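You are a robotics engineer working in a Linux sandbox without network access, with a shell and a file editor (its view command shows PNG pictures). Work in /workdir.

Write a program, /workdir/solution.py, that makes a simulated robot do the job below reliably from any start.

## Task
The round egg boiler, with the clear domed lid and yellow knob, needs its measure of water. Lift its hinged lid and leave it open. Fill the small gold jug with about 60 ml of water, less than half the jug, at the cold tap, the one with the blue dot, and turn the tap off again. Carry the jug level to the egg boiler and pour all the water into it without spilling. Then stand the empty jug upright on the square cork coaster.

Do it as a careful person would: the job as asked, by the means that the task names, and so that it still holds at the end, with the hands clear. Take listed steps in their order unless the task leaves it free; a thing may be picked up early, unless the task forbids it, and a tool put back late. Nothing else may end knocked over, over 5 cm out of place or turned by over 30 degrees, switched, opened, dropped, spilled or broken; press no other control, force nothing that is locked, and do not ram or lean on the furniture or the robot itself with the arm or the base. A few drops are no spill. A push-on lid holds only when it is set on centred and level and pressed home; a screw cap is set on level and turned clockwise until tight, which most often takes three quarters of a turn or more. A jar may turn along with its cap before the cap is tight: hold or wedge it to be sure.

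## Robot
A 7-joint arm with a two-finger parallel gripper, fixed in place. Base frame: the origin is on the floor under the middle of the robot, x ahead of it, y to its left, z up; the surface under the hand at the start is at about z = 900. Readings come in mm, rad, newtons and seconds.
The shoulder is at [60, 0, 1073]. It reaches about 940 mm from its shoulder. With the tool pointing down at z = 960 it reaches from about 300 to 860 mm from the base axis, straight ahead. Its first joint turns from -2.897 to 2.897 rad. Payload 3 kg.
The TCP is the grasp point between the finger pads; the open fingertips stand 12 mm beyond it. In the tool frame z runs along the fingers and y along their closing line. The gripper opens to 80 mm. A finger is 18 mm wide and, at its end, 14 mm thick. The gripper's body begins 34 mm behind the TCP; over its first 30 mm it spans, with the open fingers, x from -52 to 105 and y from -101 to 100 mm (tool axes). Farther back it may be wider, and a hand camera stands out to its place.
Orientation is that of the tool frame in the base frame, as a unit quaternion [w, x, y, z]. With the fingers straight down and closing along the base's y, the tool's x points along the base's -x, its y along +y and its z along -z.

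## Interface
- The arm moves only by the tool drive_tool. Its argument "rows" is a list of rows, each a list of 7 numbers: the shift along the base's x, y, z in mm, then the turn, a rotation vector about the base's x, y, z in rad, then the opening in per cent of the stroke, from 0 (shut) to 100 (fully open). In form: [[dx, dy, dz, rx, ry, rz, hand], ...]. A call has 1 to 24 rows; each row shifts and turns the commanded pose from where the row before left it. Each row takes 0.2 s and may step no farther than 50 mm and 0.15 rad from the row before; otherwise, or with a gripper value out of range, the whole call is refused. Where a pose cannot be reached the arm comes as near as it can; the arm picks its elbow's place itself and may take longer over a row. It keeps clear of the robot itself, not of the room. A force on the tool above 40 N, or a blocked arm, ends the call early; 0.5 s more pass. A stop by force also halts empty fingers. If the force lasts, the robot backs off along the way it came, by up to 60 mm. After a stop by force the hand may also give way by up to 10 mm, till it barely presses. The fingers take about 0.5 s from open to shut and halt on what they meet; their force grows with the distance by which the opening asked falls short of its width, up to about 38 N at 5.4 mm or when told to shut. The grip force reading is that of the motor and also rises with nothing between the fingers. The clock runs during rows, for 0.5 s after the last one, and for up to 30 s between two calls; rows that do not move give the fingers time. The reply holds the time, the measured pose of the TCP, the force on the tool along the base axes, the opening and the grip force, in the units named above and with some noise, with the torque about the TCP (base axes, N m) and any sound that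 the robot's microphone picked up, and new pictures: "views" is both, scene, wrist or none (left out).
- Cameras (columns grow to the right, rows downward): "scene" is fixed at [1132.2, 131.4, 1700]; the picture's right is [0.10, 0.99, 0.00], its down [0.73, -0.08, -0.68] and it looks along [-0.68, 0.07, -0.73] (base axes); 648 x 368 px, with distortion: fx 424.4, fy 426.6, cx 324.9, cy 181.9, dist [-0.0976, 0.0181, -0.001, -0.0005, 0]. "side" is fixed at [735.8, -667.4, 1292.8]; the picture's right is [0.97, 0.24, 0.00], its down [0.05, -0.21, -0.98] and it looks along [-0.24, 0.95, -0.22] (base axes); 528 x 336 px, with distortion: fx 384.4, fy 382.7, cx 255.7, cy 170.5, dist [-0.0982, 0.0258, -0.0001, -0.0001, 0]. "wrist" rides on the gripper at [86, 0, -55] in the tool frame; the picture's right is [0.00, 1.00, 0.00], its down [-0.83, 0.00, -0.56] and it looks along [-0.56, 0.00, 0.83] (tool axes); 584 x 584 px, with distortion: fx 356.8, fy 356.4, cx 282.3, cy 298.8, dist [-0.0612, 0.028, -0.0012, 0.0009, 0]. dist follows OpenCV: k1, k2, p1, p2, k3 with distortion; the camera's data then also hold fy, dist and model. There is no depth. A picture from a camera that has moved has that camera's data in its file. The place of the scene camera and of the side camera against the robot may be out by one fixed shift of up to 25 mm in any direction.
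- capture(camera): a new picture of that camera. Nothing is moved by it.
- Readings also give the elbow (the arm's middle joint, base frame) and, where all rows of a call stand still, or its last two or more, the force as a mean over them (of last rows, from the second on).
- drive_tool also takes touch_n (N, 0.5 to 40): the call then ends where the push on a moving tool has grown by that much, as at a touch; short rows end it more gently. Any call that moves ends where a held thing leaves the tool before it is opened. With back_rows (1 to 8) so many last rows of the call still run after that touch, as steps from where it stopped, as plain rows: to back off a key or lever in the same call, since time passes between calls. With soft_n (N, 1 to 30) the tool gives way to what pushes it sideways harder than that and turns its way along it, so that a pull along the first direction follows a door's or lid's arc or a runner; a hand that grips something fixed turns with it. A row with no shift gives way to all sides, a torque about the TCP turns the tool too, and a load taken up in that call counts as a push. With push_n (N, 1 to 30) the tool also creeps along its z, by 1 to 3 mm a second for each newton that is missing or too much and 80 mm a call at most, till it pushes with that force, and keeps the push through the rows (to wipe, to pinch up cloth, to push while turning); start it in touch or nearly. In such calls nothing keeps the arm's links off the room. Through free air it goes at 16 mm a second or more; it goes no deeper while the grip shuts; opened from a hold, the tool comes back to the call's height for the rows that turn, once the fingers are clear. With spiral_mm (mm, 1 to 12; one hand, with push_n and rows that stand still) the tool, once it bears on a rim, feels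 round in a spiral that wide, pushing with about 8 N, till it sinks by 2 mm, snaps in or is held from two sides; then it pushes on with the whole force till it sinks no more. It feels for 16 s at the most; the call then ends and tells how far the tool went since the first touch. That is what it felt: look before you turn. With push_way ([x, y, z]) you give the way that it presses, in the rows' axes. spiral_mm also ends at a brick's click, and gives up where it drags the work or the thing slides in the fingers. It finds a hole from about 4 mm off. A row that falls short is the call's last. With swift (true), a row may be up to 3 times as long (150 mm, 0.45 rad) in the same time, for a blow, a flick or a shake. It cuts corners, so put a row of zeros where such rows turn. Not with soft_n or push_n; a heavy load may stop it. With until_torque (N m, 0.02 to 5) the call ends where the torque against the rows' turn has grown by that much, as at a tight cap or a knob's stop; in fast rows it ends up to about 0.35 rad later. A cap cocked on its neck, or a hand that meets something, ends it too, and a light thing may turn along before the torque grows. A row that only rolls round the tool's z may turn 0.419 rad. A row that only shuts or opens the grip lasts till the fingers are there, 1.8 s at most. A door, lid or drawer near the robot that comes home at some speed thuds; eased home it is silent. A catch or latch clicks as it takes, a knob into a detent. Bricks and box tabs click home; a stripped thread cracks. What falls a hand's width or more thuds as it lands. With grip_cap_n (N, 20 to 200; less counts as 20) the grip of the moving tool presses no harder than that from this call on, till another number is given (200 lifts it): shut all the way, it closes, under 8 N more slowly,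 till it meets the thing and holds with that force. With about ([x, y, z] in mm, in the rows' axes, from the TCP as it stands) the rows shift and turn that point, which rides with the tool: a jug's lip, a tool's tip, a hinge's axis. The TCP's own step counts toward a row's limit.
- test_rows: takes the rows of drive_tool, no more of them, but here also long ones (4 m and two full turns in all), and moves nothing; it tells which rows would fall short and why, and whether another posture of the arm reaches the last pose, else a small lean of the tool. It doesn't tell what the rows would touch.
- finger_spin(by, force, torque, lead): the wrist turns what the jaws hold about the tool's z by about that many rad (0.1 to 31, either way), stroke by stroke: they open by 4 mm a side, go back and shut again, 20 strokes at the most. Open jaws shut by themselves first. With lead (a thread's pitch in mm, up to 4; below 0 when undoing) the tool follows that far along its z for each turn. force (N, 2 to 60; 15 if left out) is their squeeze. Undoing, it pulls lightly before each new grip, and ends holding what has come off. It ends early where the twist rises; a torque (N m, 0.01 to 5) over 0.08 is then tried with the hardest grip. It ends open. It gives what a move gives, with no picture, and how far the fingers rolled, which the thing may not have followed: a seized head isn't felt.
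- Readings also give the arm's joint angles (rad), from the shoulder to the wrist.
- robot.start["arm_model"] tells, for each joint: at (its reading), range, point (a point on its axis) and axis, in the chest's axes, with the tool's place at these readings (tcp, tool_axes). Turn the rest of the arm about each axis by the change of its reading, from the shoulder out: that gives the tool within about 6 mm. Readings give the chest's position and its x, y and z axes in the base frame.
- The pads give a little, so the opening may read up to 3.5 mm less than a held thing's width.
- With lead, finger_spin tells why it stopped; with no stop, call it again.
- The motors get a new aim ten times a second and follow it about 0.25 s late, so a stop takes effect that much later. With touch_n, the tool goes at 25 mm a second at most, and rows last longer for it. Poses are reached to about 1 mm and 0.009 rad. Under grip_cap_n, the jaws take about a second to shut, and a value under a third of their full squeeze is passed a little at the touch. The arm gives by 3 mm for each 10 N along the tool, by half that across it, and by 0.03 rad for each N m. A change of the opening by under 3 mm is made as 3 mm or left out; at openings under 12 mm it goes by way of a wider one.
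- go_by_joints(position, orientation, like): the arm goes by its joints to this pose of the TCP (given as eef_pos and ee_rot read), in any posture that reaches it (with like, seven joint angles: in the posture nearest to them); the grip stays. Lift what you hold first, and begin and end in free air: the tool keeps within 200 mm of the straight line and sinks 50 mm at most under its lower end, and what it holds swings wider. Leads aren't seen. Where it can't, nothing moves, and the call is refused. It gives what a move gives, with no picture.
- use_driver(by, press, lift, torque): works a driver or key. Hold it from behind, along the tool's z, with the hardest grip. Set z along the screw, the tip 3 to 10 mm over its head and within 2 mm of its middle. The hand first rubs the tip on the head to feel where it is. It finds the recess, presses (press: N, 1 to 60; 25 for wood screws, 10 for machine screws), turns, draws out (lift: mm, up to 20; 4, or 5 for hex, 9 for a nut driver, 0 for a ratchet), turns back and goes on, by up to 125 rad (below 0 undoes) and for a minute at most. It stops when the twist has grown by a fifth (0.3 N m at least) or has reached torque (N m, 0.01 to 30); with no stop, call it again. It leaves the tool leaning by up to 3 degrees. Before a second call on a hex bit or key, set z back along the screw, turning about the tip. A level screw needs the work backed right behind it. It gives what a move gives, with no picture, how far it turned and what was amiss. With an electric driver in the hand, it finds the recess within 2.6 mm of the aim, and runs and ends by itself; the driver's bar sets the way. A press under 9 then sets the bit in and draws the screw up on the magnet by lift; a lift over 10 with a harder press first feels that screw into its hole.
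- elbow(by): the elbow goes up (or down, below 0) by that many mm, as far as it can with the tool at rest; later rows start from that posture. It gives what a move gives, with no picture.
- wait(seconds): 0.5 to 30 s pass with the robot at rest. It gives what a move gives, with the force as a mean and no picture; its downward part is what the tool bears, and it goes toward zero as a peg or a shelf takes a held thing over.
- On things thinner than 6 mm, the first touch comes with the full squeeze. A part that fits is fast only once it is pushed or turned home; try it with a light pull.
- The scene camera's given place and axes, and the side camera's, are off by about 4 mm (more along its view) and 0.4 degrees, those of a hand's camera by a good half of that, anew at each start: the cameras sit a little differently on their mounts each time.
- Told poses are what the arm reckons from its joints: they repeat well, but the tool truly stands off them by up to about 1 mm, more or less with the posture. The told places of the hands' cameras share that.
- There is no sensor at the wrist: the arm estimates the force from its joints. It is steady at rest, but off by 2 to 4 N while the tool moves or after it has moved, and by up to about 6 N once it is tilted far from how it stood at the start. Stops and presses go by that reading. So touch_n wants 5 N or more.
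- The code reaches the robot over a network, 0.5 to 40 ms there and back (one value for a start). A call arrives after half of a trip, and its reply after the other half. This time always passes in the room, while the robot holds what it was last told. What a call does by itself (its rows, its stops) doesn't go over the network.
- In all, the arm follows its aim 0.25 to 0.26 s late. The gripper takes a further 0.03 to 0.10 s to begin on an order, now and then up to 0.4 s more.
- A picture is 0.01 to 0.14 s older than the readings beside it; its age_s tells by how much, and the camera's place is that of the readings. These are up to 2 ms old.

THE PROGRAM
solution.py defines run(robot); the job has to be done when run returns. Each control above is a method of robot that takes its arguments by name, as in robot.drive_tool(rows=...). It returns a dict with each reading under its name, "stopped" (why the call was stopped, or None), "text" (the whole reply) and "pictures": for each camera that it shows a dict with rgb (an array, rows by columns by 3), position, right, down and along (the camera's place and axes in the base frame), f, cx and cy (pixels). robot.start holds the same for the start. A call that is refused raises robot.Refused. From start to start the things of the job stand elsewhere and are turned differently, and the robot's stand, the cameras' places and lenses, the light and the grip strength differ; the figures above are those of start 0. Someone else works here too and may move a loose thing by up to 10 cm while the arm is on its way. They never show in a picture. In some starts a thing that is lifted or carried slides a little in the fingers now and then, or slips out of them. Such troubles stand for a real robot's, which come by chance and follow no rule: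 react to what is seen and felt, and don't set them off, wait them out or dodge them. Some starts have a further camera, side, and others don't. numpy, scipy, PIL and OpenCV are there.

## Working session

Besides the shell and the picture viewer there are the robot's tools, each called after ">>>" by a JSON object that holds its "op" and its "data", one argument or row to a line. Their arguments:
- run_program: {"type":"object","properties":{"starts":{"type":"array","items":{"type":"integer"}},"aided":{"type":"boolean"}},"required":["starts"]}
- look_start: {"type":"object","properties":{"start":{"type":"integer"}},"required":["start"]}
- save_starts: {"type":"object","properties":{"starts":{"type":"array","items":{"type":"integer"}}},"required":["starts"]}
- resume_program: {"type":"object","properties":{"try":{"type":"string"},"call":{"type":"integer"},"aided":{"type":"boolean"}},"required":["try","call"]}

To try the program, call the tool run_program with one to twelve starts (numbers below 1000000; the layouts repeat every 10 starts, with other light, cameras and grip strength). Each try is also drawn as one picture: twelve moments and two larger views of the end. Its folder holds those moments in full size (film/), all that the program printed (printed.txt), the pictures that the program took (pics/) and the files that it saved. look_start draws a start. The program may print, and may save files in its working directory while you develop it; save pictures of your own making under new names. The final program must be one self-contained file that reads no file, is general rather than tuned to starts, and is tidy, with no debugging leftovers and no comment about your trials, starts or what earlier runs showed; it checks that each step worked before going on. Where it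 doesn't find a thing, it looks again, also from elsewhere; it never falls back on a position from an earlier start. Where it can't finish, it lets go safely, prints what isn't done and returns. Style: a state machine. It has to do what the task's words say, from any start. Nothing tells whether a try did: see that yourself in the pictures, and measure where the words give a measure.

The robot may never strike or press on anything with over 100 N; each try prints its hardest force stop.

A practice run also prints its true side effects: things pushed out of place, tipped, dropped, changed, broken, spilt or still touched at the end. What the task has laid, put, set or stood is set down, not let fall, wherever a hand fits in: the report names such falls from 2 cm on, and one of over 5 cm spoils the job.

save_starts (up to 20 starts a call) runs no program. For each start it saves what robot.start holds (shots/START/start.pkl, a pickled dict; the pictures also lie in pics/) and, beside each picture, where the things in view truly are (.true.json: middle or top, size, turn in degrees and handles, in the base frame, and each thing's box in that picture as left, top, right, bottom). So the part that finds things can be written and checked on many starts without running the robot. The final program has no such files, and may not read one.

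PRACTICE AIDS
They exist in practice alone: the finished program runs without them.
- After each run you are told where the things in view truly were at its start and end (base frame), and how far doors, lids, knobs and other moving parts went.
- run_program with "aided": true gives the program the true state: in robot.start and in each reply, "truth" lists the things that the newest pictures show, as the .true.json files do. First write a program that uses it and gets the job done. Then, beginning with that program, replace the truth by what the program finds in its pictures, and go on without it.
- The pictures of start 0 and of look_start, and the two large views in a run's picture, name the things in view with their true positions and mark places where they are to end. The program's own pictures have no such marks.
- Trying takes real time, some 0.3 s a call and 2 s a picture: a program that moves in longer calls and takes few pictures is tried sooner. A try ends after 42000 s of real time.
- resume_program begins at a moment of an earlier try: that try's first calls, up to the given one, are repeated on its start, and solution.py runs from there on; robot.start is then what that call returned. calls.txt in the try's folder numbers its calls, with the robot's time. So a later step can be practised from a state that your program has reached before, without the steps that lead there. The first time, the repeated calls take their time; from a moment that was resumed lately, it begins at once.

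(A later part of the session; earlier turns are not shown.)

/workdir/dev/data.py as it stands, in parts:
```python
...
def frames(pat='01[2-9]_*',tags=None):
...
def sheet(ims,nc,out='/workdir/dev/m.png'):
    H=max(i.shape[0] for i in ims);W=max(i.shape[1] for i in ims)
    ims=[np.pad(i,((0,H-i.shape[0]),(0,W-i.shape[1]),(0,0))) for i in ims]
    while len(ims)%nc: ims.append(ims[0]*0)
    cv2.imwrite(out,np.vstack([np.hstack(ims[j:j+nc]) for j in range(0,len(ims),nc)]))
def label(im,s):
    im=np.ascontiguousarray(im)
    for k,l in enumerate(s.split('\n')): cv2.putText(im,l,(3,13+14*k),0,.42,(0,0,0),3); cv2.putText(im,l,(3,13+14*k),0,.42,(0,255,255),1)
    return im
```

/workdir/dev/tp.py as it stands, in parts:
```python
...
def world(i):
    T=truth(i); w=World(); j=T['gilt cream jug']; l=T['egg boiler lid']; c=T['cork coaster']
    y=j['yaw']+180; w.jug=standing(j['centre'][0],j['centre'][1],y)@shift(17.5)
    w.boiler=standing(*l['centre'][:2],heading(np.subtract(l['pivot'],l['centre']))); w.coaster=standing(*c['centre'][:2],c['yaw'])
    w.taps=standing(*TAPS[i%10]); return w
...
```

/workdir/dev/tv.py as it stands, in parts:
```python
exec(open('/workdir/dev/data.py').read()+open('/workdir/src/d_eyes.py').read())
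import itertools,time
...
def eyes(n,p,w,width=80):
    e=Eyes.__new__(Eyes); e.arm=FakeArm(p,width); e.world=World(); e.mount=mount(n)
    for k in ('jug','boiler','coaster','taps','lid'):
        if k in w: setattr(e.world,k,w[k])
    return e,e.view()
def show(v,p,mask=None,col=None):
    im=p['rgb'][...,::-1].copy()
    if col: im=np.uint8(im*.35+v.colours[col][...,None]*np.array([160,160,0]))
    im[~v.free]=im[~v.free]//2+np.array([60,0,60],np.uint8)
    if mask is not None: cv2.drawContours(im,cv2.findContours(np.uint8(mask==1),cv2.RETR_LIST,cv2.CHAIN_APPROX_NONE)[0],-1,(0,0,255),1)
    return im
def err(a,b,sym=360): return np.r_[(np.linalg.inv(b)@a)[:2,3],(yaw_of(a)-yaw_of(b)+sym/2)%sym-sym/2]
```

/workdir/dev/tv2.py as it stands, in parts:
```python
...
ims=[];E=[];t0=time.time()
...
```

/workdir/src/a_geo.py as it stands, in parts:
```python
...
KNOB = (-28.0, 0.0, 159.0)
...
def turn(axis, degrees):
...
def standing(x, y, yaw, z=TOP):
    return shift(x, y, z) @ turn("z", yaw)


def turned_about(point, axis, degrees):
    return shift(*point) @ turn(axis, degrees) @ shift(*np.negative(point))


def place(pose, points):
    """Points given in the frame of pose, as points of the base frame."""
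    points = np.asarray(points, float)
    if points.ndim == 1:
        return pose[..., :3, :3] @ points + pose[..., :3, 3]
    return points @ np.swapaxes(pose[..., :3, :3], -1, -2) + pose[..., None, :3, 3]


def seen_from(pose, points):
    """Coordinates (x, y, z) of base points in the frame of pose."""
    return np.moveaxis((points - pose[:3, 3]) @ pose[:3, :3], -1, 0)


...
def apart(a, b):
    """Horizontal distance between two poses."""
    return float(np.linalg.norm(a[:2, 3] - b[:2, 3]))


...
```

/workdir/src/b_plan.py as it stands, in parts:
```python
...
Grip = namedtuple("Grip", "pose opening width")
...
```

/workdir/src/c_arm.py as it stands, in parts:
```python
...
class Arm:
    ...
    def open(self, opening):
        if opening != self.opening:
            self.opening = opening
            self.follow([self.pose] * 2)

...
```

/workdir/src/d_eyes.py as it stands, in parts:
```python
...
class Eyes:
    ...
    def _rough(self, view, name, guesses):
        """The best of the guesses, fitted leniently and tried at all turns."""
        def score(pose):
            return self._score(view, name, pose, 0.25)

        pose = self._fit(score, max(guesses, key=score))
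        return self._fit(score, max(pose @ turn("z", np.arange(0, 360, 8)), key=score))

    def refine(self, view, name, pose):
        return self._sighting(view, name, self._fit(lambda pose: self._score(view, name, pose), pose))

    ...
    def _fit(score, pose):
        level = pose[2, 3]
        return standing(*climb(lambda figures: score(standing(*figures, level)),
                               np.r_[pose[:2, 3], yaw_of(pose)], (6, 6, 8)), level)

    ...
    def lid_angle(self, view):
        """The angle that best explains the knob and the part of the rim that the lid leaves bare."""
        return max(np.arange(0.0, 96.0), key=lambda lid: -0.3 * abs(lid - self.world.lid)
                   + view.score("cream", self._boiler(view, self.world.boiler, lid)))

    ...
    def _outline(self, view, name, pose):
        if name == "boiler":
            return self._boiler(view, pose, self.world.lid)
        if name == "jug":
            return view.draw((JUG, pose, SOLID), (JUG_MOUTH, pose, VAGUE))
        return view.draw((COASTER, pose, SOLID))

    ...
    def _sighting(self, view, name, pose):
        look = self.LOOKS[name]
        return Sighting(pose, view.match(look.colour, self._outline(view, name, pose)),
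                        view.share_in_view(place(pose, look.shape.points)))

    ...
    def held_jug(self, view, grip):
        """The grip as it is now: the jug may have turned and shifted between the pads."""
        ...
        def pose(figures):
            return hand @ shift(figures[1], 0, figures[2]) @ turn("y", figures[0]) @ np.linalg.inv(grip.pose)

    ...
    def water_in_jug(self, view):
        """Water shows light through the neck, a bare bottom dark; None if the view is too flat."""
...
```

View /workdir/dev/m_boiler.png

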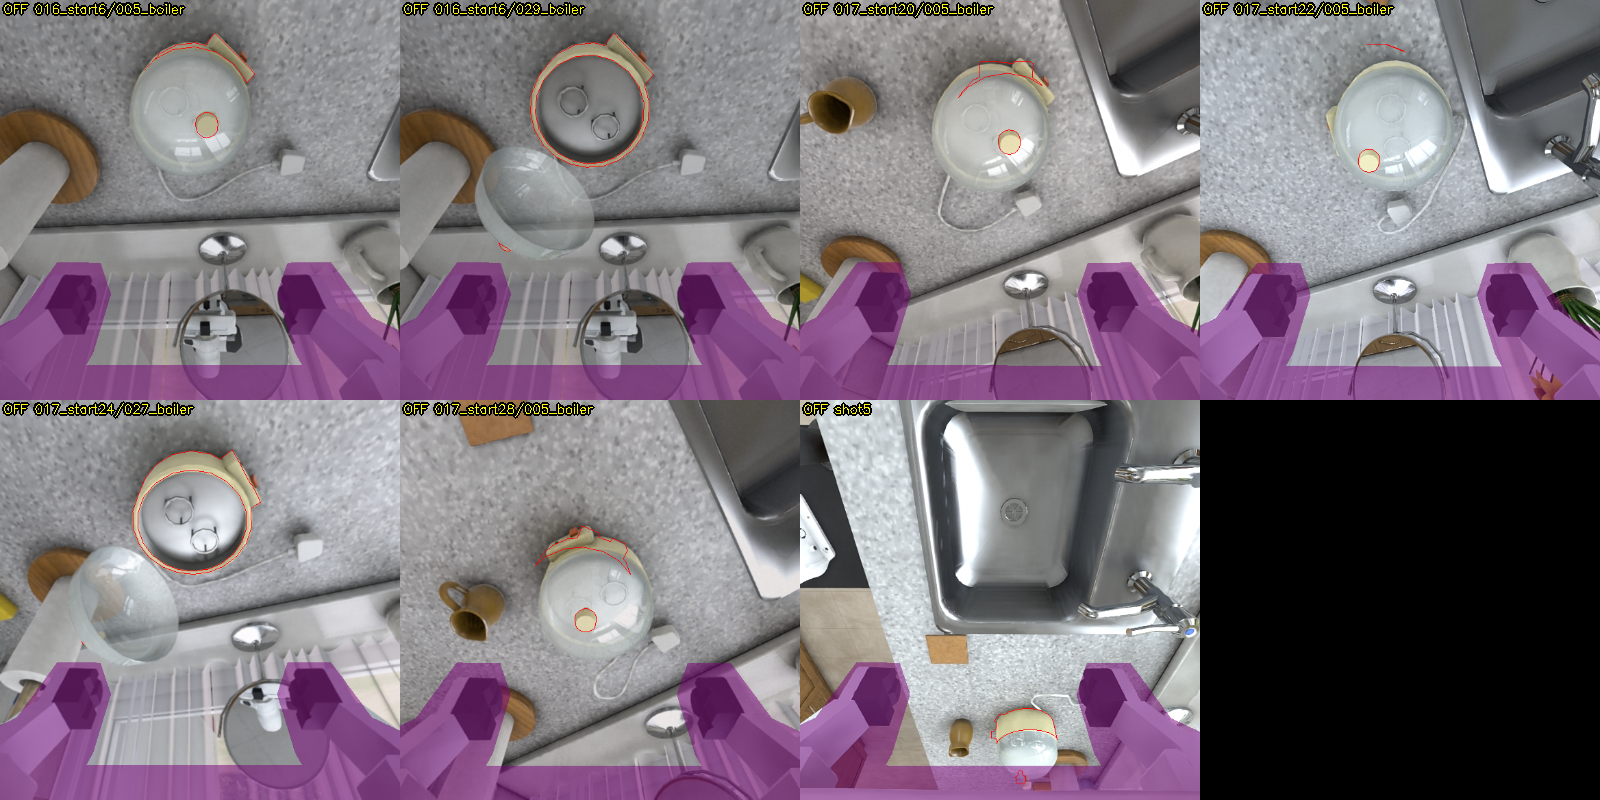

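```bash
cd /workdir; python3 - <<'E'
s=open('src/d_eyes.py').read()
s=s.replace('''        return self._fit(score, max(pose @ turn("z", np.arange(0, 360, 8)), key=score))
''','''        turns = [turned_about(pivot, "z", np.arange(0, 360, 8)) for pivot in ((0, 0, 0), KNOB)]
        return self._fit(score, max(pose @ np.concatenate(turns), key=score))
''')
open('src/d_eyes.py','w').write(s)
E
cat > dev/tv3.py <<'E'
exec(open('/workdir/dev/tv.py').read())
rng=np.random.default_rng(0); mode=sys.argv[1]; pat=sys.argv[2] if len(sys.argv)>2 else '01[6-9]_*'; ims=[]
if mode=='near':
  for n,p,w,seen,r in frames(pat,{'near_jug','near_boiler'}):
    name=r['tag'][5:]
    if name=='boiler' and w['lid']>5: continue
    e,v=eyes(n,p,w,40 if name=='jug' else 48); tr=w[name]; kn=r['world'][name]
    s=e.refine(v,name,kn@standing(*rng.normal(0,3,3),0)); d=err(s.pose,tr)
    g=(-50,0,71) if name=='jug' else KNOB
    print(n,'moved %.0f'%apart(kn,tr),d,'grip pt',np.array(seen_from(tr,place(s.pose,g)))[:2]-g[:2],'match %.2f share %.2f'%(s.match,s.share),'vs known',err(s.pose,kn) if apart(kn,tr)>2 else '')
if mode=='lid':
  for n,p,w,seen,r in frames(pat,{'lid','boiler'}):
    e,v=eyes(n,p,w); out=[]
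    e.world.lid=w['lid']; e.world.boiler=e.refine(v,'boiler',w['boiler']).pose
    for l in (0,45,90): e.world.lid=l; out.append(e.lid_angle(v))
    print(n,round(w['lid']),out)
if mode=='held':
  for n,p,w,seen,r in frames(pat,{'lifted','carried','low'}):
    neck=r['grip'][0,3]>-20; e,v=eyes(n,p,w,52 if neck else 11.5); g=Grip(r['grip'],50,(0,0)); hand=v.pose@np.linalg.inv(e.mount)
    try: g2=e.held_jug(v,g)
    except Trouble: print(n,'TROUBLE'); g2=g
    j=hand@np.linalg.inv(g2.pose); s=e._sighting(v,'jug',j); d=g.pose@np.linalg.inv(g2.pose)
    print(n,'neck' if neck else 'tilt %d'%round(np.degrees(np.arccos(-g.pose[2,2]))),'true tilt',w.get('tilt') if 'gilt cream jug' in seen else None,'seen',np.degrees(Rotation.from_matrix(d[:3,:3]).as_rotvec())[1].round(1),(np.linalg.inv(g.pose)@g2.pose)[[0,2],3],'match %.2f share %.2f'%(s.match,s.share))
    ims.append(label(cv2.resize(show(v,p,e._outline(v,'jug',j)),(400,400)),n))
  sheet(ims[::max(1,len(ims)//16)][:16],4)
if mode=='water':
  for n,p,w,seen,r in frames(pat,{'water','jug'}):
    e,v=eyes(n,p,w); e.world.jug=e.refine(v,'jug',w['jug']).pose; print(n,e.water_in_jug(v))
E
export OMP_NUM_THREADS=1; (python3 dev/tv2.py boiler > /tmp/o_boiler 2>&1) & (for m in near lid; do python3 dev/tv3.py $m; done); wait; cat /tmp/o_boiler
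```

```text
016_start4/006_near_boiler moved 0 [ 2.46 -1.53 -0.91] grip pt [ 2.46 -1.09] match 0.88 share 0.85 vs known 
016_start4/007_near_boiler moved 0 [ 3.07 -1.07 -0.67] grip pt [ 3.08 -0.75] match 0.84 share 0.85 vs known 
016_start4/008_near_boiler moved 0 [ 3.35 -0.33  0.79] grip pt [ 3.35 -0.72] match 0.79 share 0.84 vs known 
016_start4/009_near_boiler moved 0 [ 3.36 -1.97 -2.19] grip pt [ 3.38 -0.9 ] match 0.72 share 0.76 vs known 
016_start4/016_near_jug moved 0 [ 3.23  1.6  -0.42] grip pt [3.24 1.97] match 0.89 share 1.00 vs known 
016_start4/017_near_jug moved 0 [ 3.38  0.88 -0.45] grip pt [3.39 1.27] match 0.89 share 1.00 vs known 
016_start4/018_near_jug moved 0 [ 3.52  0.96 -0.18] grip pt [3.52 1.12] match 0.86 share 1.00 vs known 
016_start4/019_near_jug moved 0 [ 2.55  0.44 -0.9 ] grip pt [2.55 1.23] match 0.70 share 1.00 vs known 
016_start4/030_near_jug moved 0 [2.08 0.63 1.45] grip pt [ 2.09 -0.63] match 0.92 share 1.00 vs known 
016_start4/031_near_jug moved 0 [3.24 0.4  1.  ] grip pt [ 3.25 -0.47] match 0.91 share 1.00 vs known 
016_start4/032_near_jug moved 0 [1.74 0.29 0.67] grip pt [ 1.74 -0.29] match 0.87 share 0.97 vs known 
016_start4/033_near_jug moved 0 [1.9  0.18 9.14] grip pt [ 2.53 -7.76] match 0.83 share 0.88 vs known 
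016_start6/006_near_boiler moved 0 [ 4.59 -5.19 -2.81] grip pt [ 4.62 -3.81] match 0.91 share 1.00 vs known 
016_start6/007_near_boiler moved 0 [ 5.22 -3.69 -0.46] grip pt [ 5.22 -3.47] match 0.90 share 1.00 vs known 
016_start6/008_near_boiler moved 0 [ 5.96 -3.81 -1.11] grip pt [ 5.96 -3.27] match 0.87 share 1.00 vs known 
016_start6/009_near_boiler moved 0 [ 5.65 -3.79 -1.02] grip pt [ 5.65 -3.29] match 0.80 share 1.00 vs known 
016_start6/016_near_jug moved 63 [ -2.53  -4.04 -45.12] grip pt [12.19 31.39] match 0.84 share 1.00 vs known [ 43.39 -48.3  -31.12]
016_start6/018_near_jug moved 0 [ 2.72 -2.77  0.92] grip pt [ 2.72 -3.57] match 0.91 share 1.00 vs known 
016_start6/019_near_jug moved 0 [ 2.04 -2.85  1.95] grip pt [ 2.07 -4.55] match 0.85 share 1.00 vs known 
016_start6/020_near_jug moved 0 [ 0.72 -2.97 -0.28] grip pt [ 0.72 -2.72] match 0.77 share 0.98 vs known 
016_start6/021_near_jug moved 0 [ 0.56 -2.81  8.02] grip pt [ 1.04 -9.79] match 0.64 share 0.92 vs known 
016_start6/032_near_jug moved 0 [ 3.8  -3.96 -0.65] grip pt [ 3.8  -3.39] match 0.93 share 1.00 vs known 
016_start6/033_near_jug moved 0 [ 4.39 -3.19 -0.5 ] grip pt [ 4.4  -2.76] match 0.91 share 1.00 vs known 
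016_start6/034_near_jug moved 0 [ 4.42 -3.05 -8.08] grip pt [4.91 3.98] match 0.82 share 0.97 vs known 
016_start6/035_near_jug moved 0 [ 2.93 -3.18  7.73] grip pt [ 3.39 -9.9 ] match 0.80 share 0.88 vs known 
017_start20/006_near_boiler moved 0 [3.68 1.4  0.33] grip pt [3.68 1.24] match 0.91 share 0.85 vs known 
017_start20/007_near_boiler moved 0 [3.68 1.37 1.11] grip pt [3.69 0.82] match 0.90 share 0.85 vs known 
017_start20/008_near_boiler moved 0 [4.13 1.15 0.36] grip pt [4.13 0.97] match 0.88 share 0.85 vs known 
017_start20/009_near_boiler moved 0 [4.93 2.53 3.02] grip pt [4.97 1.06] match 0.76 share 0.79 vs known 
017_start20/014_near_jug moved 0 [ 1.21 -0.35 -0.42] grip pt [1.21 0.01] match 0.89 share 1.00 vs known 
017_start20/015_near_jug moved 57 [ 1.53 -1.03 -1.94] grip pt [1.56 0.66] match 0.72 share 1.00 vs known [-9.21 54.61 -4.94]
017_start20/020_near_jug moved 0 [-0.84  0.25  3.04] grip pt [-0.77 -2.4 ] match 0.87 share 1.00 vs known 
017_start20/021_near_jug moved 0 [-1.17 -0.52  1.7 ] grip pt [-1.15 -2.01] match 0.84 share 1.00 vs known 
017_start20/022_near_jug moved 0 [-1.79 -0.45  3.91] grip pt [-1.67 -3.86] match 0.81 share 0.99 vs known 
017_start20/023_near_jug moved 0 [-3.19  0.14 12.09] grip pt [ -2.08 -10.34] match 0.72 share 0.89 vs known 
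017_start20/036_near_jug moved 0 [0.74 0.94 0.59] grip pt [0.74 0.42] match 0.92 share 1.00 vs known 
017_start20/037_near_jug moved 0 [0.75 1.03 0.78] grip pt [0.76 0.34] match 0.91 share 1.00 vs known 
017_start20/038_near_jug moved 0 [0.65 1.62 1.  ] grip pt [0.66 0.75] match 0.86 share 0.97 vs known 
017_start20/039_near_jug moved 0 [-0.51  1.58  9.86] grip pt [ 0.23 -6.99] match 0.81 share 0.88 vs known 
017_start22/006_near_boiler moved 0 [ 1.01 -0.91 -0.76] grip pt [ 1.01 -0.53] match 0.91 share 1.00 vs known 
017_start22/007_near_boiler moved 0 [ 2.3  -1.26 -1.  ] grip pt [ 2.3  -0.77] match 0.88 share 1.00 vs known 
017_start22/008_near_boiler moved 0 [ 1.37 -0.75 -1.22] grip pt [ 1.37 -0.15] match 0.85 share 1.00 vs known 
017_start22/009_near_boiler moved 0 [ 1.42 -1.28 -1.36] grip pt [ 1.42 -0.62] match 0.74 share 1.00 vs known 
017_start22/015_near_jug moved 0 [-3.15 -1.4   2.68] grip pt [-3.09 -3.74] match 0.87 share 1.00 vs known 
017_start22/016_near_jug moved 0 [-3.88 -1.64 -2.42] grip pt [-3.84  0.47] match 0.84 share 1.00 vs known 
017_start22/017_near_jug moved 0 [-3.2  -2.14  4.98] grip pt [-3.01 -6.47] match 0.77 share 0.98 vs known 
017_start22/018_near_jug moved 0 [-3.93 -1.65  1.93] grip pt [-3.9  -3.34] match 0.62 share 0.95 vs known 
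017_start22/031_near_jug moved 0 [-5.64 -0.99  2.17] grip pt [-5.61 -2.89] match 0.88 share 1.00 vs known 
017_start22/032_near_jug moved 0 [-5.87 -0.82 -3.04] grip pt [-5.8   1.83] match 0.84 share 1.00 vs known 
017_start22/033_near_jug moved 0 [-8.05 -1.5   1.28] grip pt [-8.04 -2.62] match 0.85 share 1.00 vs known 
017_start22/034_near_jug moved 0 [-4.28 -0.93  8.71] grip pt [-3.7  -8.51] match 0.80 share 0.92 vs known 
017_start23/006_near_boiler moved 0 [ 5.57 -1.43 -1.25] grip pt [ 5.58 -0.82] match 0.88 share 1.00 vs known 
017_start23/007_near_boiler moved 0 [ 5.51 -1.48 -0.92] grip pt [ 5.51 -1.03] match 0.89 share 1.00 vs known 
017_start23/008_near_boiler moved 0 [ 6.16 -1.39 -0.96] grip pt [ 6.17 -0.92] match 0.88 share 1.00 vs known 
017_start23/009_near_boiler moved 0 [ 6.08 -0.63 -0.63] grip pt [ 6.08 -0.33] match 0.87 share 1.00 vs known 
017_start23/016_near_jug moved 0 [2.32 1.22 0.05] grip pt [2.32 1.18] match 0.90 share 1.00 vs known 
017_start23/017_near_jug moved 0 [2.74 1.04 0.34] grip pt [2.74 0.75] match 0.90 share 1.00 vs known 
017_start23/018_near_jug moved 0 [2.83 0.79 0.12] grip pt [2.83 0.69] match 0.89 share 1.00 vs known 
017_start23/019_near_jug moved 0 [ 2.17  0.72 -0.06] grip pt [2.17 0.77] match 0.85 share 1.00 vs known 
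017_start23/032_near_jug moved 0 [ 1.36 -0.96  0.67] grip pt [ 1.36 -1.55] match 0.89 share 1.00 vs known 
017_start23/033_near_jug moved 0 [ 1.32 -0.86  0.37] grip pt [ 1.32 -1.18] match 0.89 share 1.00 vs known 
017_start23/034_near_jug moved 0 [ 1.62 -0.36  0.47] grip pt [ 1.63 -0.77] match 0.91 share 0.98 vs known 
017_start23/035_near_jug moved 0 [ 1.16 -0.62  9.13] grip pt [ 1.79 -8.55] match 0.85 share 0.88 vs known 
017_start24/006_near_boiler moved 0 [-0.7   0.48 -0.26] grip pt [-0.7   0.61] match 0.90 share 0.85 vs known 
017_start24/007_near_boiler moved 0 [ 0.02  0.37 -1.34] grip pt [0.03 1.02] match 0.85 share 0.81 vs known 
017_start24/008_near_boiler moved 0 [ 0.52  0.07 -2.36] grip pt [0.55 1.22] match 0.79 share 0.79 vs known 
017_start24/009_near_boiler moved 0 [-0.36  0.76  0.11] grip pt [-0.36  0.7 ] match 0.82 share 0.74 vs known 
017_start24/016_near_jug moved 0 [ 6.75 -2.37 -1.33] grip pt [ 6.76 -1.21] match 0.86 share 1.00 vs known 
017_start24/017_near_jug moved 0 [ 6.29 -2.69 -1.45] grip pt [ 6.31 -1.43] match 0.81 share 1.00 vs known 
017_start24/018_near_jug moved 0 [ 6.27 -2.57 -1.85] grip pt [ 6.3  -0.95] match 0.74 share 1.00 vs known 
017_start24/019_near_jug moved 0 [ 4.79 -3.45 -2.3 ] grip pt [ 4.83 -1.44] match 0.68 share 1.00 vs known 
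017_start24/032_near_jug moved 0 [-2.89  1.74  0.04] grip pt [-2.89  1.71] match 0.90 share 1.00 vs known 
017_start24/033_near_jug moved 0 [-1.21  1.56 -0.33] grip pt [-1.21  1.85] match 0.90 share 1.00 vs known 
017_start24/034_near_jug moved 0 [-2.42  1.65  6.18] grip pt [-2.13 -3.73] match 0.85 share 0.97 vs known 
017_start24/035_near_jug moved 0 [-1.5   1.29  8.9 ] grip pt [-0.9  -6.45] match 0.85 share 0.88 vs known 
017_start28/006_near_boiler moved 0 [ 2.97  0.81 -1.06] grip pt [2.98 1.33] match 0.86 share 1.00 vs known 
017_start28/007_near_boiler moved 0 [ 2.97  0.86 -0.75] grip pt [2.97 1.23] match 0.84 share 1.00 vs known 
017_start28/008_near_boiler moved 0 [ 3.48  1.56 -0.85] grip pt [3.48 1.98] match 0.79 share 1.00 vs known 
017_start28/009_near_boiler moved 0 [ 3.38  1.82 -0.88] grip pt [3.38 2.25] match 0.68 share 1.00 vs known 
017_start28/016_near_jug moved 92 [  2.5   -1.5  -18.31] grip pt [ 5.03 14.21] match 0.89 share 1.00 vs known [ 85.01 -41.15  -8.31]
017_start29/006_near_boiler moved 0 [ 5.86 -0.48 -1.6 ] grip pt [5.88 0.3 ] match 0.86 share 1.00 vs known 
017_start29/007_near_boiler moved 0 [ 6.23  0.05 -0.6 ] grip pt [6.24 0.34] match 0.86 share 1.00 vs known 
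017_start29/008_near_boiler moved 0 [ 6.4  -0.23 -0.51] grip pt [6.4  0.02] match 0.84 share 1.00 vs known 
017_start29/009_near_boiler moved 0 [ 6.2  -0.02 -0.8 ] grip pt [6.21 0.37] match 0.81 share 1.00 vs known 
017_start29/014_near_jug moved 0 [ 1.8  -2.41 -2.46] grip pt [ 1.85 -0.27] match 0.84 share 1.00 vs known 
017_start29/015_near_jug moved 0 [ 1.28 -1.62 -3.19] grip pt [1.36 1.16] match 0.83 share 1.00 vs known 
017_start29/016_near_jug moved 0 [ 2.08 -2.64 -3.46] grip pt [2.17 0.38] match 0.77 share 0.85 vs known 
017_start29/017_near_jug moved 0 [ 1.18 -2.11 -2.96] grip pt [1.25 0.47] match 0.71 share 0.65 vs known 
017_start29/025_near_jug moved 0 [ 0.7  -0.06  6.65] grip pt [ 1.03 -5.85] match 0.85 share 1.00 vs known 
017_start29/026_near_jug moved 60 [ 3.83  0.66 49.36] grip pt [ 21.27 -37.28] match 0.64 share 0.99 vs known [  6.85 -59.41  47.36]
017_start29/028_near_jug moved 0 [ 0.36 -0.87  5.59] grip pt [ 0.59 -5.74] match 0.85 share 1.00 vs known 
017_start29/029_near_jug moved 0 [-0.18 -1.02  1.86] grip pt [-0.15 -2.64] match 0.83 share 1.00 vs known 
017_start29/030_near_jug moved 0 [ 0.29 -0.63 -0.64] grip pt [ 0.29 -0.07] match 0.79 share 0.99 vs known 
017_start29/031_near_jug moved 0 [ 0.41 -0.26 11.73] grip pt [  1.46 -10.43] match 0.72 share 0.91 vs known 
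017_start29/044_near_jug moved 0 [ 0.42 -0.73 -4.31] grip pt [0.56 3.03] match 0.89 share 1.00 vs known 
017_start29/045_near_jug moved 0 [ 1.06 -0.4   5.27] grip pt [ 1.27 -4.99] match 0.87 share 1.00 vs known 
017_start29/046_near_jug moved 0 [-1.01 -0.61  0.22] grip pt [-1.01 -0.8 ] match 0.83 share 0.99 vs known 
017_start29/047_near_jug moved 0 [ 0.03 -0.47  1.29] grip pt [ 0.04 -1.59] match 0.71 share 0.95 vs known 
016_start4/005_boiler 0 [np.float64(0.0), np.float64(0.0), np.float64(0.0)]
016_start4/010_lid 36 [np.float64(36.0), np.float64(36.0), np.float64(36.0)]
016_start4/011_lid 95 [np.float64(95.0), np.float64(95.0), np.float64(95.0)]
016_start4/027_boiler 95 [np.float64(95.0), np.float64(95.0), np.float64(95.0)]
016_start6/005_boiler 0 [np.float64(0.0), np.float64(0.0), np.float64(0.0)]
016_start6/010_lid 45 [np.float64(45.0), np.float64(45.0), np.float64(45.0)]
016_start6/011_lid 93 [np.float64(94.0), np.float64(94.0), np.float64(94.0)]
016_start6/029_boiler 93 [np.float64(94.0), np.float64(94.0), np.float64(94.0)]
017_start20/005_boiler 0 [np.float64(0.0), np.float64(0.0), np.float64(0.0)]
017_start20/010_lid 45 [np.float64(45.0), np.float64(45.0), np.float64(45.0)]
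017_start20/011_lid 92 [np.float64(92.0), np.float64(92.0), np.float64(92.0)]
017_start20/031_boiler 92 [np.float64(93.0), np.float64(93.0), np.float64(93.0)]
017_start22/005_boiler 0 [np.float64(0.0), np.float64(0.0), np.float64(0.0)]
017_start22/010_lid 92 [np.float64(93.0), np.float64(93.0), np.float64(93.0)]
017_start22/026_boiler 92 [np.float64(94.0), np.float64(94.0), np.float64(94.0)]
017_start23/005_boiler 0 [np.float64(0.0), np.float64(0.0), np.float64(0.0)]
017_start23/010_lid 37 [np.float64(37.0), np.float64(37.0), np.float64(37.0)]
017_start23/011_lid 95 [np.float64(91.0), np.float64(91.0), np.float64(91.0)]
017_start23/027_boiler 95 [np.float64(92.0), np.float64(92.0), np.float64(92.0)]
017_start24/005_boiler 0 [np.float64(0.0), np.float64(0.0), np.float64(0.0)]
017_start24/010_lid 35 [np.float64(35.0), np.float64(35.0), np.float64(35.0)]
017_start24/011_lid 94 [np.float64(95.0), np.float64(95.0), np.float64(95.0)]
017_start24/027_boiler 94 [np.float64(95.0), np.float64(95.0), np.float64(95.0)]
017_start28/005_boiler 0 [np.float64(0.0), np.float64(0.0), np.float64(0.0)]
017_start28/010_lid 37 [np.float64(38.0), np.float64(38.0), np.float64(38.0)]
017_start28/011_lid 95 [np.float64(84.0), np.float64(84.0), np.float64(90.0)]
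017_start29/005_boiler 0 [np.float64(0.0), np.float64(0.0), np.float64(0.0)]
017_start29/010_lid 37 [np.float64(36.0), np.float64(36.0), np.float64(36.0)]
017_start29/011_lid 95 [np.float64(95.0), np.float64(95.0), np.float64(95.0)]
017_start29/039_boiler 95 [np.float64(90.0), np.float64(90.0), np.float64(90.0)]
OFF  016_start6/005_boiler [ 5.26 -0.76  0.13] match 0.95 share 1.00 t 0.9
OFF  016_start6/029_boiler [ 6.22 -3.16 -0.95] match 0.98 share 1.00 t 1.1
OFF  017_start24/027_boiler [-2.19 -4.8  -1.29] match 0.99 share 1.00 t 1.1
OFF  shot5 [  3.89   2.18 -95.15] match 0.93 share 1.00 t 0.9
150 frames 178.63821625709534 close 15 mean [ 1.28 -0.96 -0.5   0.95] sd [2.36 2.05 0.78 0.02] max [6.22 4.8  2.26 0.99] minmatch 0.9206510894505705
```

```bash
cd /workdir; export OMP_NUM_THREADS=1; python3 dev/tv3.py held | cut -c5- & python3 dev/tv3.py water > /tmp/o_w; wait; grep -v False /tmp/o_w | tr '\n' ';'; echo; grep -c False /tmp/o_w; grep water /tmp/o_w | tr '\n' ';'
```

```text
start4/020_lifted tilt 45 true tilt 0 seen -3.1 [ 1.02 -2.73] match 0.63 share 0.90
start4/021_carried tilt 45 true tilt 0 seen -6.0 [ 0.65 -1.57] match 0.76 share 0.89
start4/022_lifted tilt 45 true tilt 0 seen -6.4 [ 0.42 -1.81] match 0.72 share 0.89
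start4/023_carried tilt 45 true tilt 0 seen -4.1 [-0.06 -1.92] match 0.68 share 0.89
start4/024_low tilt 45 true tilt 0 seen -4.2 [-0.03 -2.17] match 0.68 share 0.90
start4/034_lifted tilt 15 true tilt 0 seen 1.1 [ 0.19 -0.28] match 0.85 share 0.62
start4/035_carried tilt 15 true tilt 0 seen 2.6 [-0.5   0.25] match 0.90 share 0.63
start4/039_lifted tilt 15 true tilt 0 seen 2.2 [-0.6   0.51] match 0.90 share 0.63
start4/040_carried tilt 15 true tilt 0 seen 2.3 [-1.08  0.42] match 0.92 share 0.63
start4/041_low tilt 15 true tilt 0 seen 2.0 [-0.93 -0.03] match 0.91 share 0.63
start6/022_lifted tilt 32 true tilt 0 seen 2.4 [0.6  1.19] match 0.70 share 0.68
start6/023_carried tilt 32 true tilt 4 seen 6.6 [0.29 0.86] match 0.71 share 0.68
start6/024_lifted tilt 32 true tilt 4 seen 8.0 [1.33 1.33] match 0.74 share 0.66
start6/025_carried tilt 32 true tilt 4 seen 7.1 [1.12 2.08] match 0.75 share 0.67
start6/026_low tilt 32 true tilt 4 seen 7.0 [0.58 2.12] match 0.77 share 0.66
start6/036_lifted tilt 15 true tilt 0 seen 0.9 [ 0.25 -0.26] match 0.72 share 0.61
start6/037_carried tilt 15 true tilt 0 seen 0.9 [-0.49  0.15] match 0.64 share 0.60
start6/041_lifted tilt 15 true tilt 0 seen 0.7 [-0.93 -0.07] match 0.67 share 0.60
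start6/042_carried tilt 15 true tilt 0 seen 1.6 [-0.47  0.38] match 0.76 share 0.62
start6/043_low tilt 15 true tilt 0 seen 0.8 [-0.63 -0.57] match 0.75 share 0.62
start20/024_lifted tilt 32 true tilt 0 seen 3.8 [0.72 0.23] match 0.90 share 0.69
start20/025_carried tilt 32 true tilt 0 seen 5.4 [1.69 0.63] match 0.87 share 0.69
start20/026_lifted tilt 32 true tilt 0 seen 5.2 [1.31 0.94] match 0.87 share 0.69
start20/027_carried tilt 32 true tilt 0 seen 4.7 [0.75 1.56] match 0.87 share 0.68
start20/028_low tilt 32 true tilt 0 seen 4.0 [0.92 0.91] match 0.83 share 0.69
start20/040_lifted tilt 15 true tilt 0 seen 1.5 [-0.75 -0.33] match 0.85 share 0.64
start20/041_carried tilt 15 true tilt 0 seen 3.0 [-0.66 -0.36] match 0.87 share 0.64
start20/045_lifted tilt 15 true tilt 0 seen 2.9 [-0.42 -0.33] match 0.89 share 0.64
start20/046_carried tilt 15 true tilt 0 seen 2.1 [-0.92 -0.42] match 0.88 share 0.64
start20/047_low tilt 15 true tilt 0 seen 1.8 [-1.17 -0.4 ] match 0.86 share 0.64
start22/019_lifted tilt 32 true tilt 0 seen 5.9 [0.19 2.18] match 0.79 share 0.68
start22/020_carried tilt 32 true tilt 1 seen 7.4 [0.88 2.83] match 0.83 share 0.67
start22/021_lifted tilt 32 true tilt 1 seen 7.4 [0.81 2.81] match 0.84 share 0.67
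start22/022_carried tilt 32 true tilt 0 seen 6.6 [0.58 2.27] match 0.83 share 0.67
start22/023_low tilt 32 true tilt 0 seen 5.8 [0.28 1.99] match 0.82 share 0.68
start22/035_lifted tilt 45 true tilt 0 seen 4.3 [-1.1  -0.73] match 0.79 share 0.72
start22/036_carried tilt 45 true tilt 0 seen 4.1 [-0.81 -0.86] match 0.73 share 0.72
start22/040_lifted tilt 45 true tilt 0 seen 4.1 [-0.96 -0.93] match 0.74 share 0.72
start22/041_carried tilt 45 true tilt 1 seen 3.3 [-1.56 -0.75] match 0.77 share 0.72
start22/042_low tilt 45 true tilt 0 seen 3.8 [-1.35 -0.9 ] match 0.77 share 0.72
start23/020_lifted tilt 45 true tilt 0 seen -3.5 [ 0.34 -2.61] match 0.89 share 0.90
start23/021_carried tilt 45 true tilt 0 seen -3.3 [-0.15 -2.31] match 0.88 share 0.90
start23/022_lifted tilt 45 true tilt 0 seen -3.0 [-0.12 -2.42] match 0.86 share 0.90
start23/023_carried tilt 45 true tilt 0 seen -3.5 [ 0.4  -2.67] match 0.88 share 0.90
start23/024_low tilt 45 true tilt 0 seen -3.6 [ 0.55 -2.86] match 0.88 share 0.90
start23/036_lifted tilt 15 true tilt 0 seen 1.0 [-0.15 -0.44] match 0.88 share 0.62
start23/037_carried tilt 15 true tilt 0 seen 1.0 [-0.13 -0.85] match 0.85 share 0.63
start23/041_lifted tilt 15 true tilt 0 seen 1.0 [-0.33 -0.49] match 0.84 share 0.62
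start23/042_carried tilt 15 true tilt 0 seen 1.7 [-1.8   0.27] match 0.81 share 0.63
start23/043_low tilt 15 true tilt 0 seen 1.8 [-0.99  0.1 ] match 0.81 share 0.64
start24/020_lifted tilt 45 true tilt 0 seen -6.7 [-0.99 -1.9 ] match 0.77 share 0.89
start24/021_carried tilt 45 true tilt 0 seen -7.1 [-1.23 -1.35] match 0.82 share 0.89
start24/022_lifted tilt 45 true tilt 0 seen -7.7 [-1.06 -1.77] match 0.80 share 0.89
start24/023_carried tilt 45 true tilt 0 seen -7.4 [-0.77 -2.03] match 0.84 share 0.89
start24/024_low tilt 45 true tilt 0 seen -7.3 [-0.68 -2.1 ] match 0.84 share 0.89
start24/036_lifted tilt 15 true tilt 0 seen 1.6 [-1.19  0.49] match 0.77 share 0.62
start24/037_carried tilt 15 true tilt 0 seen 2.8 [-1.09  0.25] match 0.82 share 0.63
start24/041_lifted tilt 15 true tilt 4 seen -1.5 [ 0.73 -1.  ] match 0.86 share 0.60
start24/042_carried tilt 15 true tilt 0 seen 2.9 [-1.47  0.22] match 0.87 share 0.64
start24/043_low tilt 15 true tilt 0 seen 2.4 [-1.53  0.22] match 0.87 share 0.64
start29/018_lifted neck true tilt 2 seen -1.9 [-3.57 -3.82] match 0.77 share 0.76
start29/019_carried neck true tilt 3 seen -1.9 [-3.85 -3.28] match 0.59 share 0.76
start29/020_low neck true tilt 2 seen -3.1 [-3.57 -2.86] match 0.62 share 0.76
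start29/032_lifted tilt 32 true tilt 0 seen 3.1 [ 1.63 -1.31] match 0.91 share 0.69
start29/033_carried tilt 32 true tilt 4 seen 7.9 [ 2.01 -2.33] match 0.88 share 0.69
start29/034_lifted tilt 32 true tilt 8 seen 10.2 [ 0.71 -2.68] match 0.85 share 0.68
start29/035_carried tilt 32 true tilt 11 seen 12.5 [ 0.36 -1.78] match 0.90 share 0.74
start29/036_low tilt 32 true tilt 11 seen 12.8 [ 0.61 -2.15] match 0.89 share 0.73
start29/048_lifted tilt 32 true tilt 0 seen 3.0 [ 1.01 -0.54] match 0.89 share 0.69
start29/049_carried tilt 32 true tilt 0 seen 4.5 [1.53 0.23] match 0.79 share 0.69
start29/053_lifted tilt 32 true tilt 0 seen 3.7 [ 0.96 -0.16] match 0.81 share 0.69
start29/054_carried tilt 32 true tilt 0 seen 4.3 [1.29 0.35] match 0.85 share 0.69
start29/055_low tilt 32 true tilt 0 seen 4.1 [ 1.26 -0.09] match 0.86 share 0.69
016_start4/029_jug True;016_start6/031_jug True;017_start20/033_jug True;017_start20/034_water True;017_start20/035_jug True;017_start22/028_jug True;017_start22/029_water True;017_start22/030_jug True;017_start23/029_jug True;017_start23/030_water True;017_start23/031_jug True;017_start24/029_jug True;017_start24/030_water True;017_start24/031_jug True;017_start28/017_jug None;017_start28/018_jug None;017_start28/019_jug None;017_start28/020_jug None;017_start29/012_jug None;017_start29/013_jug None;017_start29/027_jug True;017_start29/041_jug True;017_start29/042_water True;017_start29/043_jug True;
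33
016_start4/043_water False;016_start6/045_water False;017_start20/034_water True;017_start20/049_water False;017_start22/029_water True;017_start22/044_water False;017_start23/030_water True;017_start23/045_water False;017_start24/030_water True;017_start24/045_water False;017_start29/042_water True;017_start29/057_water False;
```

View /workdir/dev/m.png

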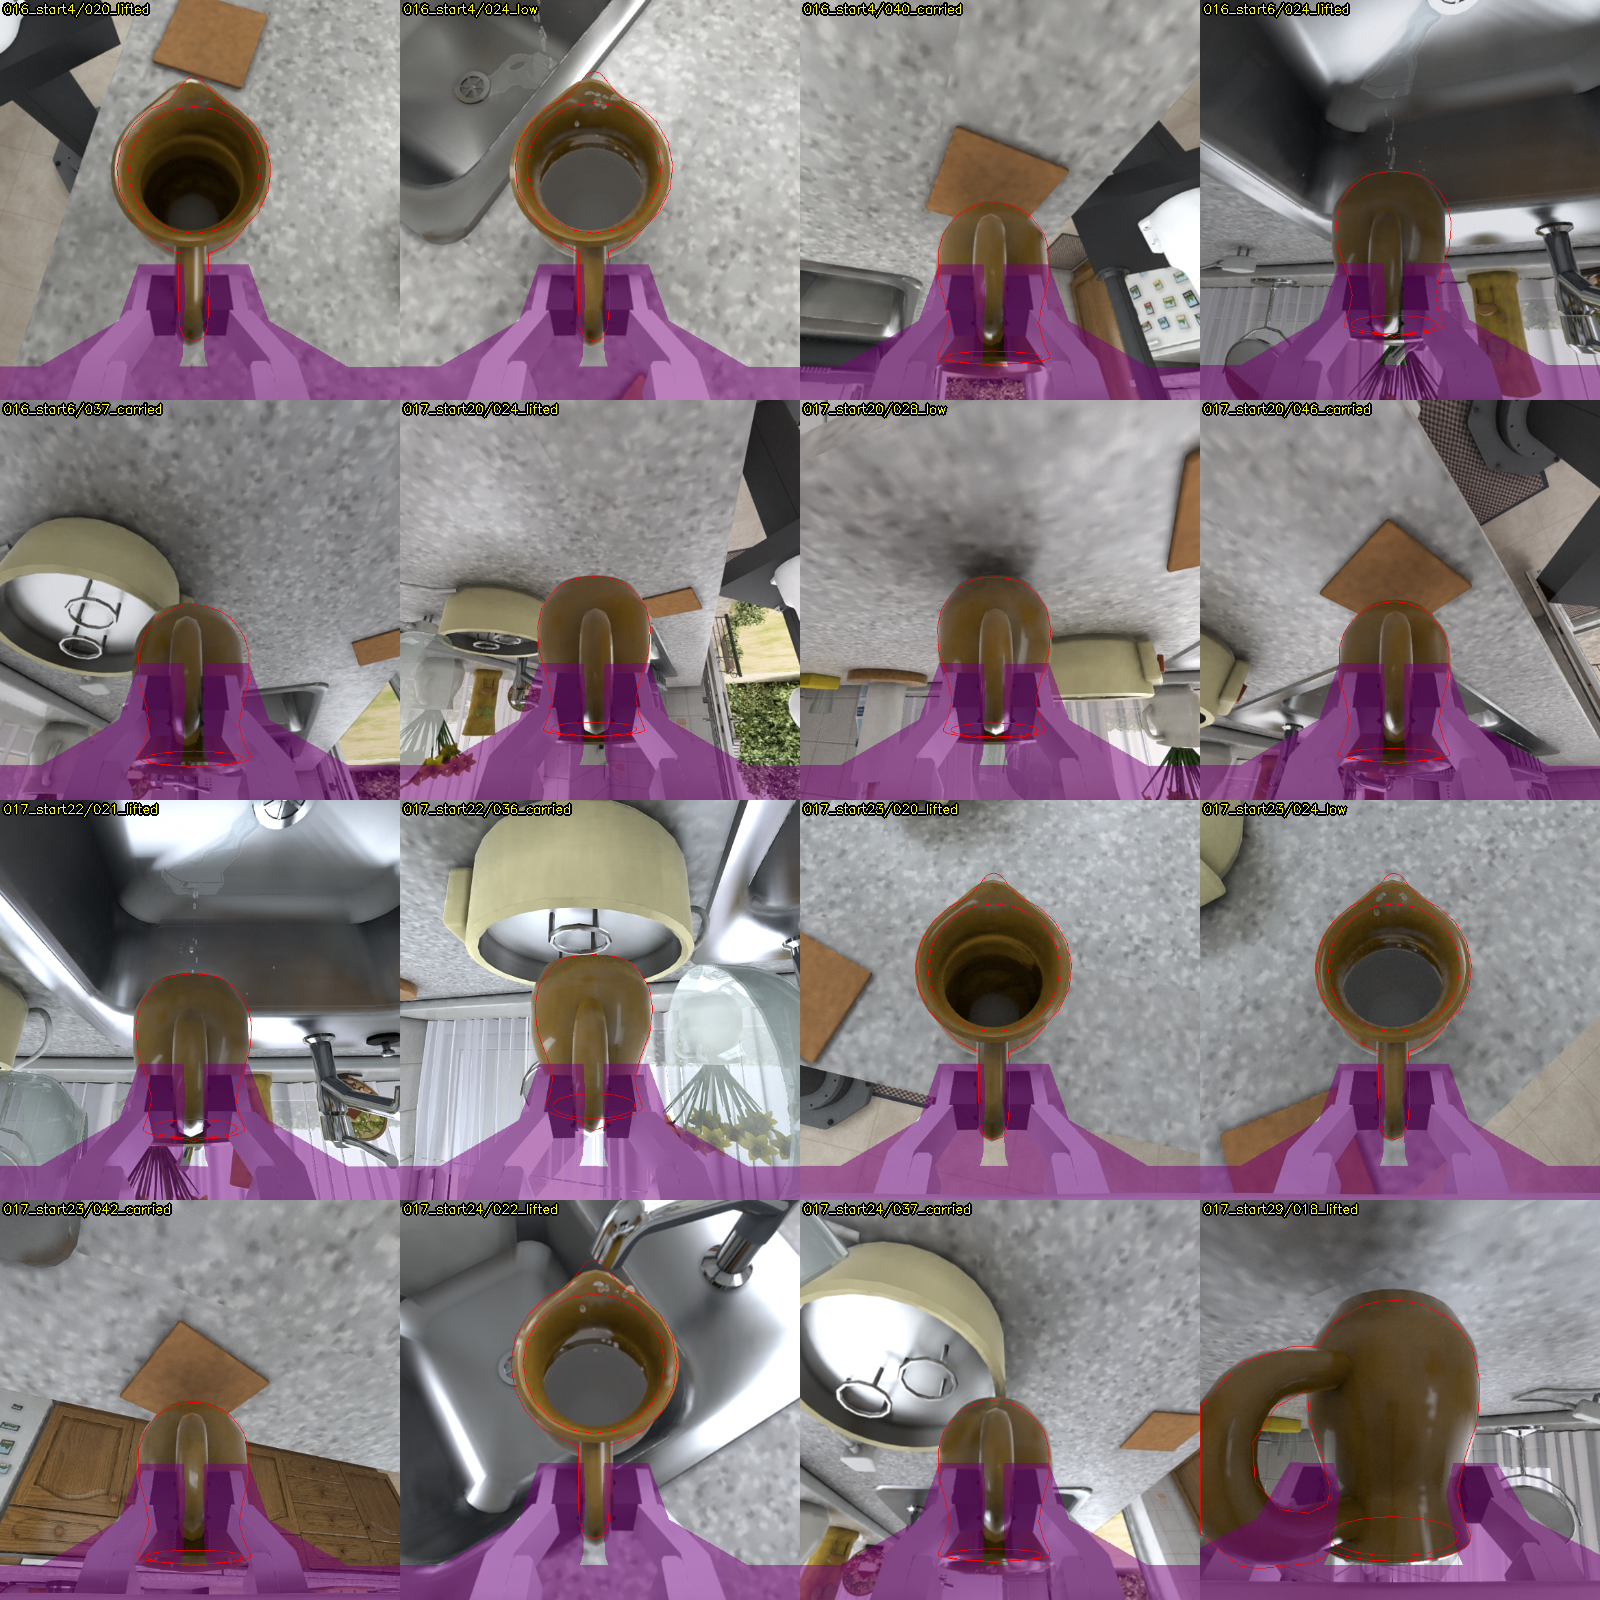

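```bash
cd /workdir; df -h . | tail -1; grep -il "sound\|heard" runs/01[67]*/calls.txt runs/01[67]*/printed.txt | head; cat runs/017_start23/printed.txt runs/016_start6/printed.txt | cut -c1-170; sed -n 1,6p runs/017_start23/calls.txt | cut -c1-300
```

```text
/dev/vda        252G  2.8G   79G   4% /
[   0.0] survey
[  10.9] open_lid
[  30.8] open_lid
  ! posture off 39.4 [-0.88  0.01 -0.37  1.99  1.88  1.23  0.87] [-0.7   0.01 -0.55  1.99  1.88  1.23  0.87]
[  54.0] fetch_jug
[  56.5] open_tap
[  73.3] fill_jug
carry None 2.993911049854779
water 59.920884243991885 5.903535393496726 9
carry None 4.092712163269822
  ! 116.8 drive_tool stopped in row 13: the force on the tool changed by as much as was asked; the commanded pose now lies on the row's line, as far along as the tool got
down True 0.15946280111347733 [0.1, -0.5, 2.1]
[ 119.2] shut_tap
  ! posture off 123.7 [-1.08  0.    0.47  2.1   0.76  0.68 -1.3 ] [-0.71  0.    0.1   2.1   0.76  0.68 -1.3 ]
  ! 132.5 drive_tool stopped in row 18: the force on the tool changed by as much as was asked; the commanded pose now lies on the row's line, as far along as the tool got
[ 134.9] pour
  ! posture off 143.0 [-1.05  0.04 -0.16  1.82  0.    1.54  0.  ] [-1.21  0.04 -0.    1.82  0.    1.54 -0.  ]
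carry (0, 22, 70) 5.904190827270703
poured 65.23955147808358
carry None 2.7720215538773414
  ! 197.6 drive_tool stopped in row 12: the force on the tool changed by as much as was asked; the commanded pose now lies on the row's line, as far along as the tool got
down True 0.0725191335159252 [1.2, 2.1, -0.5]
[ 200.0] check
Done.
[   0.0] survey
[  11.5] open_lid
[  32.3] open_lid
[  53.9] fetch_jug
[  57.0] open_tap
[  74.1] fill_jug
fill_jug: the jug has been moved
[  89.9] fill_jug
carry None 3.321003214062927
water 59.750727590776556 4.578599815385178 11
carry None 3.969611028855242
  ! 139.7 drive_tool stopped in row 10: the force on the tool changed by as much as was asked; the commanded pose now lies on the row's line, as far along as the tool got
down True 4.745215984074207 [1.3, -1.1, -1.5]
[ 142.1] shut_tap
  ! 154.4 drive_tool stopped in row 17: the force on the tool changed by as much as was asked; the commanded pose now lies on the row's line, as far along as the tool got
[ 156.9] pour
carry (0, 22, 70) 5.667185321402092
carry None 2.4266612862709986
  ! 213.6 drive_tool stopped in row 13: the force on the tool changed by as much as was asked; the commanded pose now lies on the row's line, as far along as the tool got
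down True 0.13130283168425194 [-2.5, 0.2, 0.8]
[ 216.1] check
Done.
1 0.1 s capture
2 3.1 s go_by_joints
3 3.2 s capture
4 4.9 s go_by_joints
5 5.0 s capture
6 6.9 s go_by_joints
```

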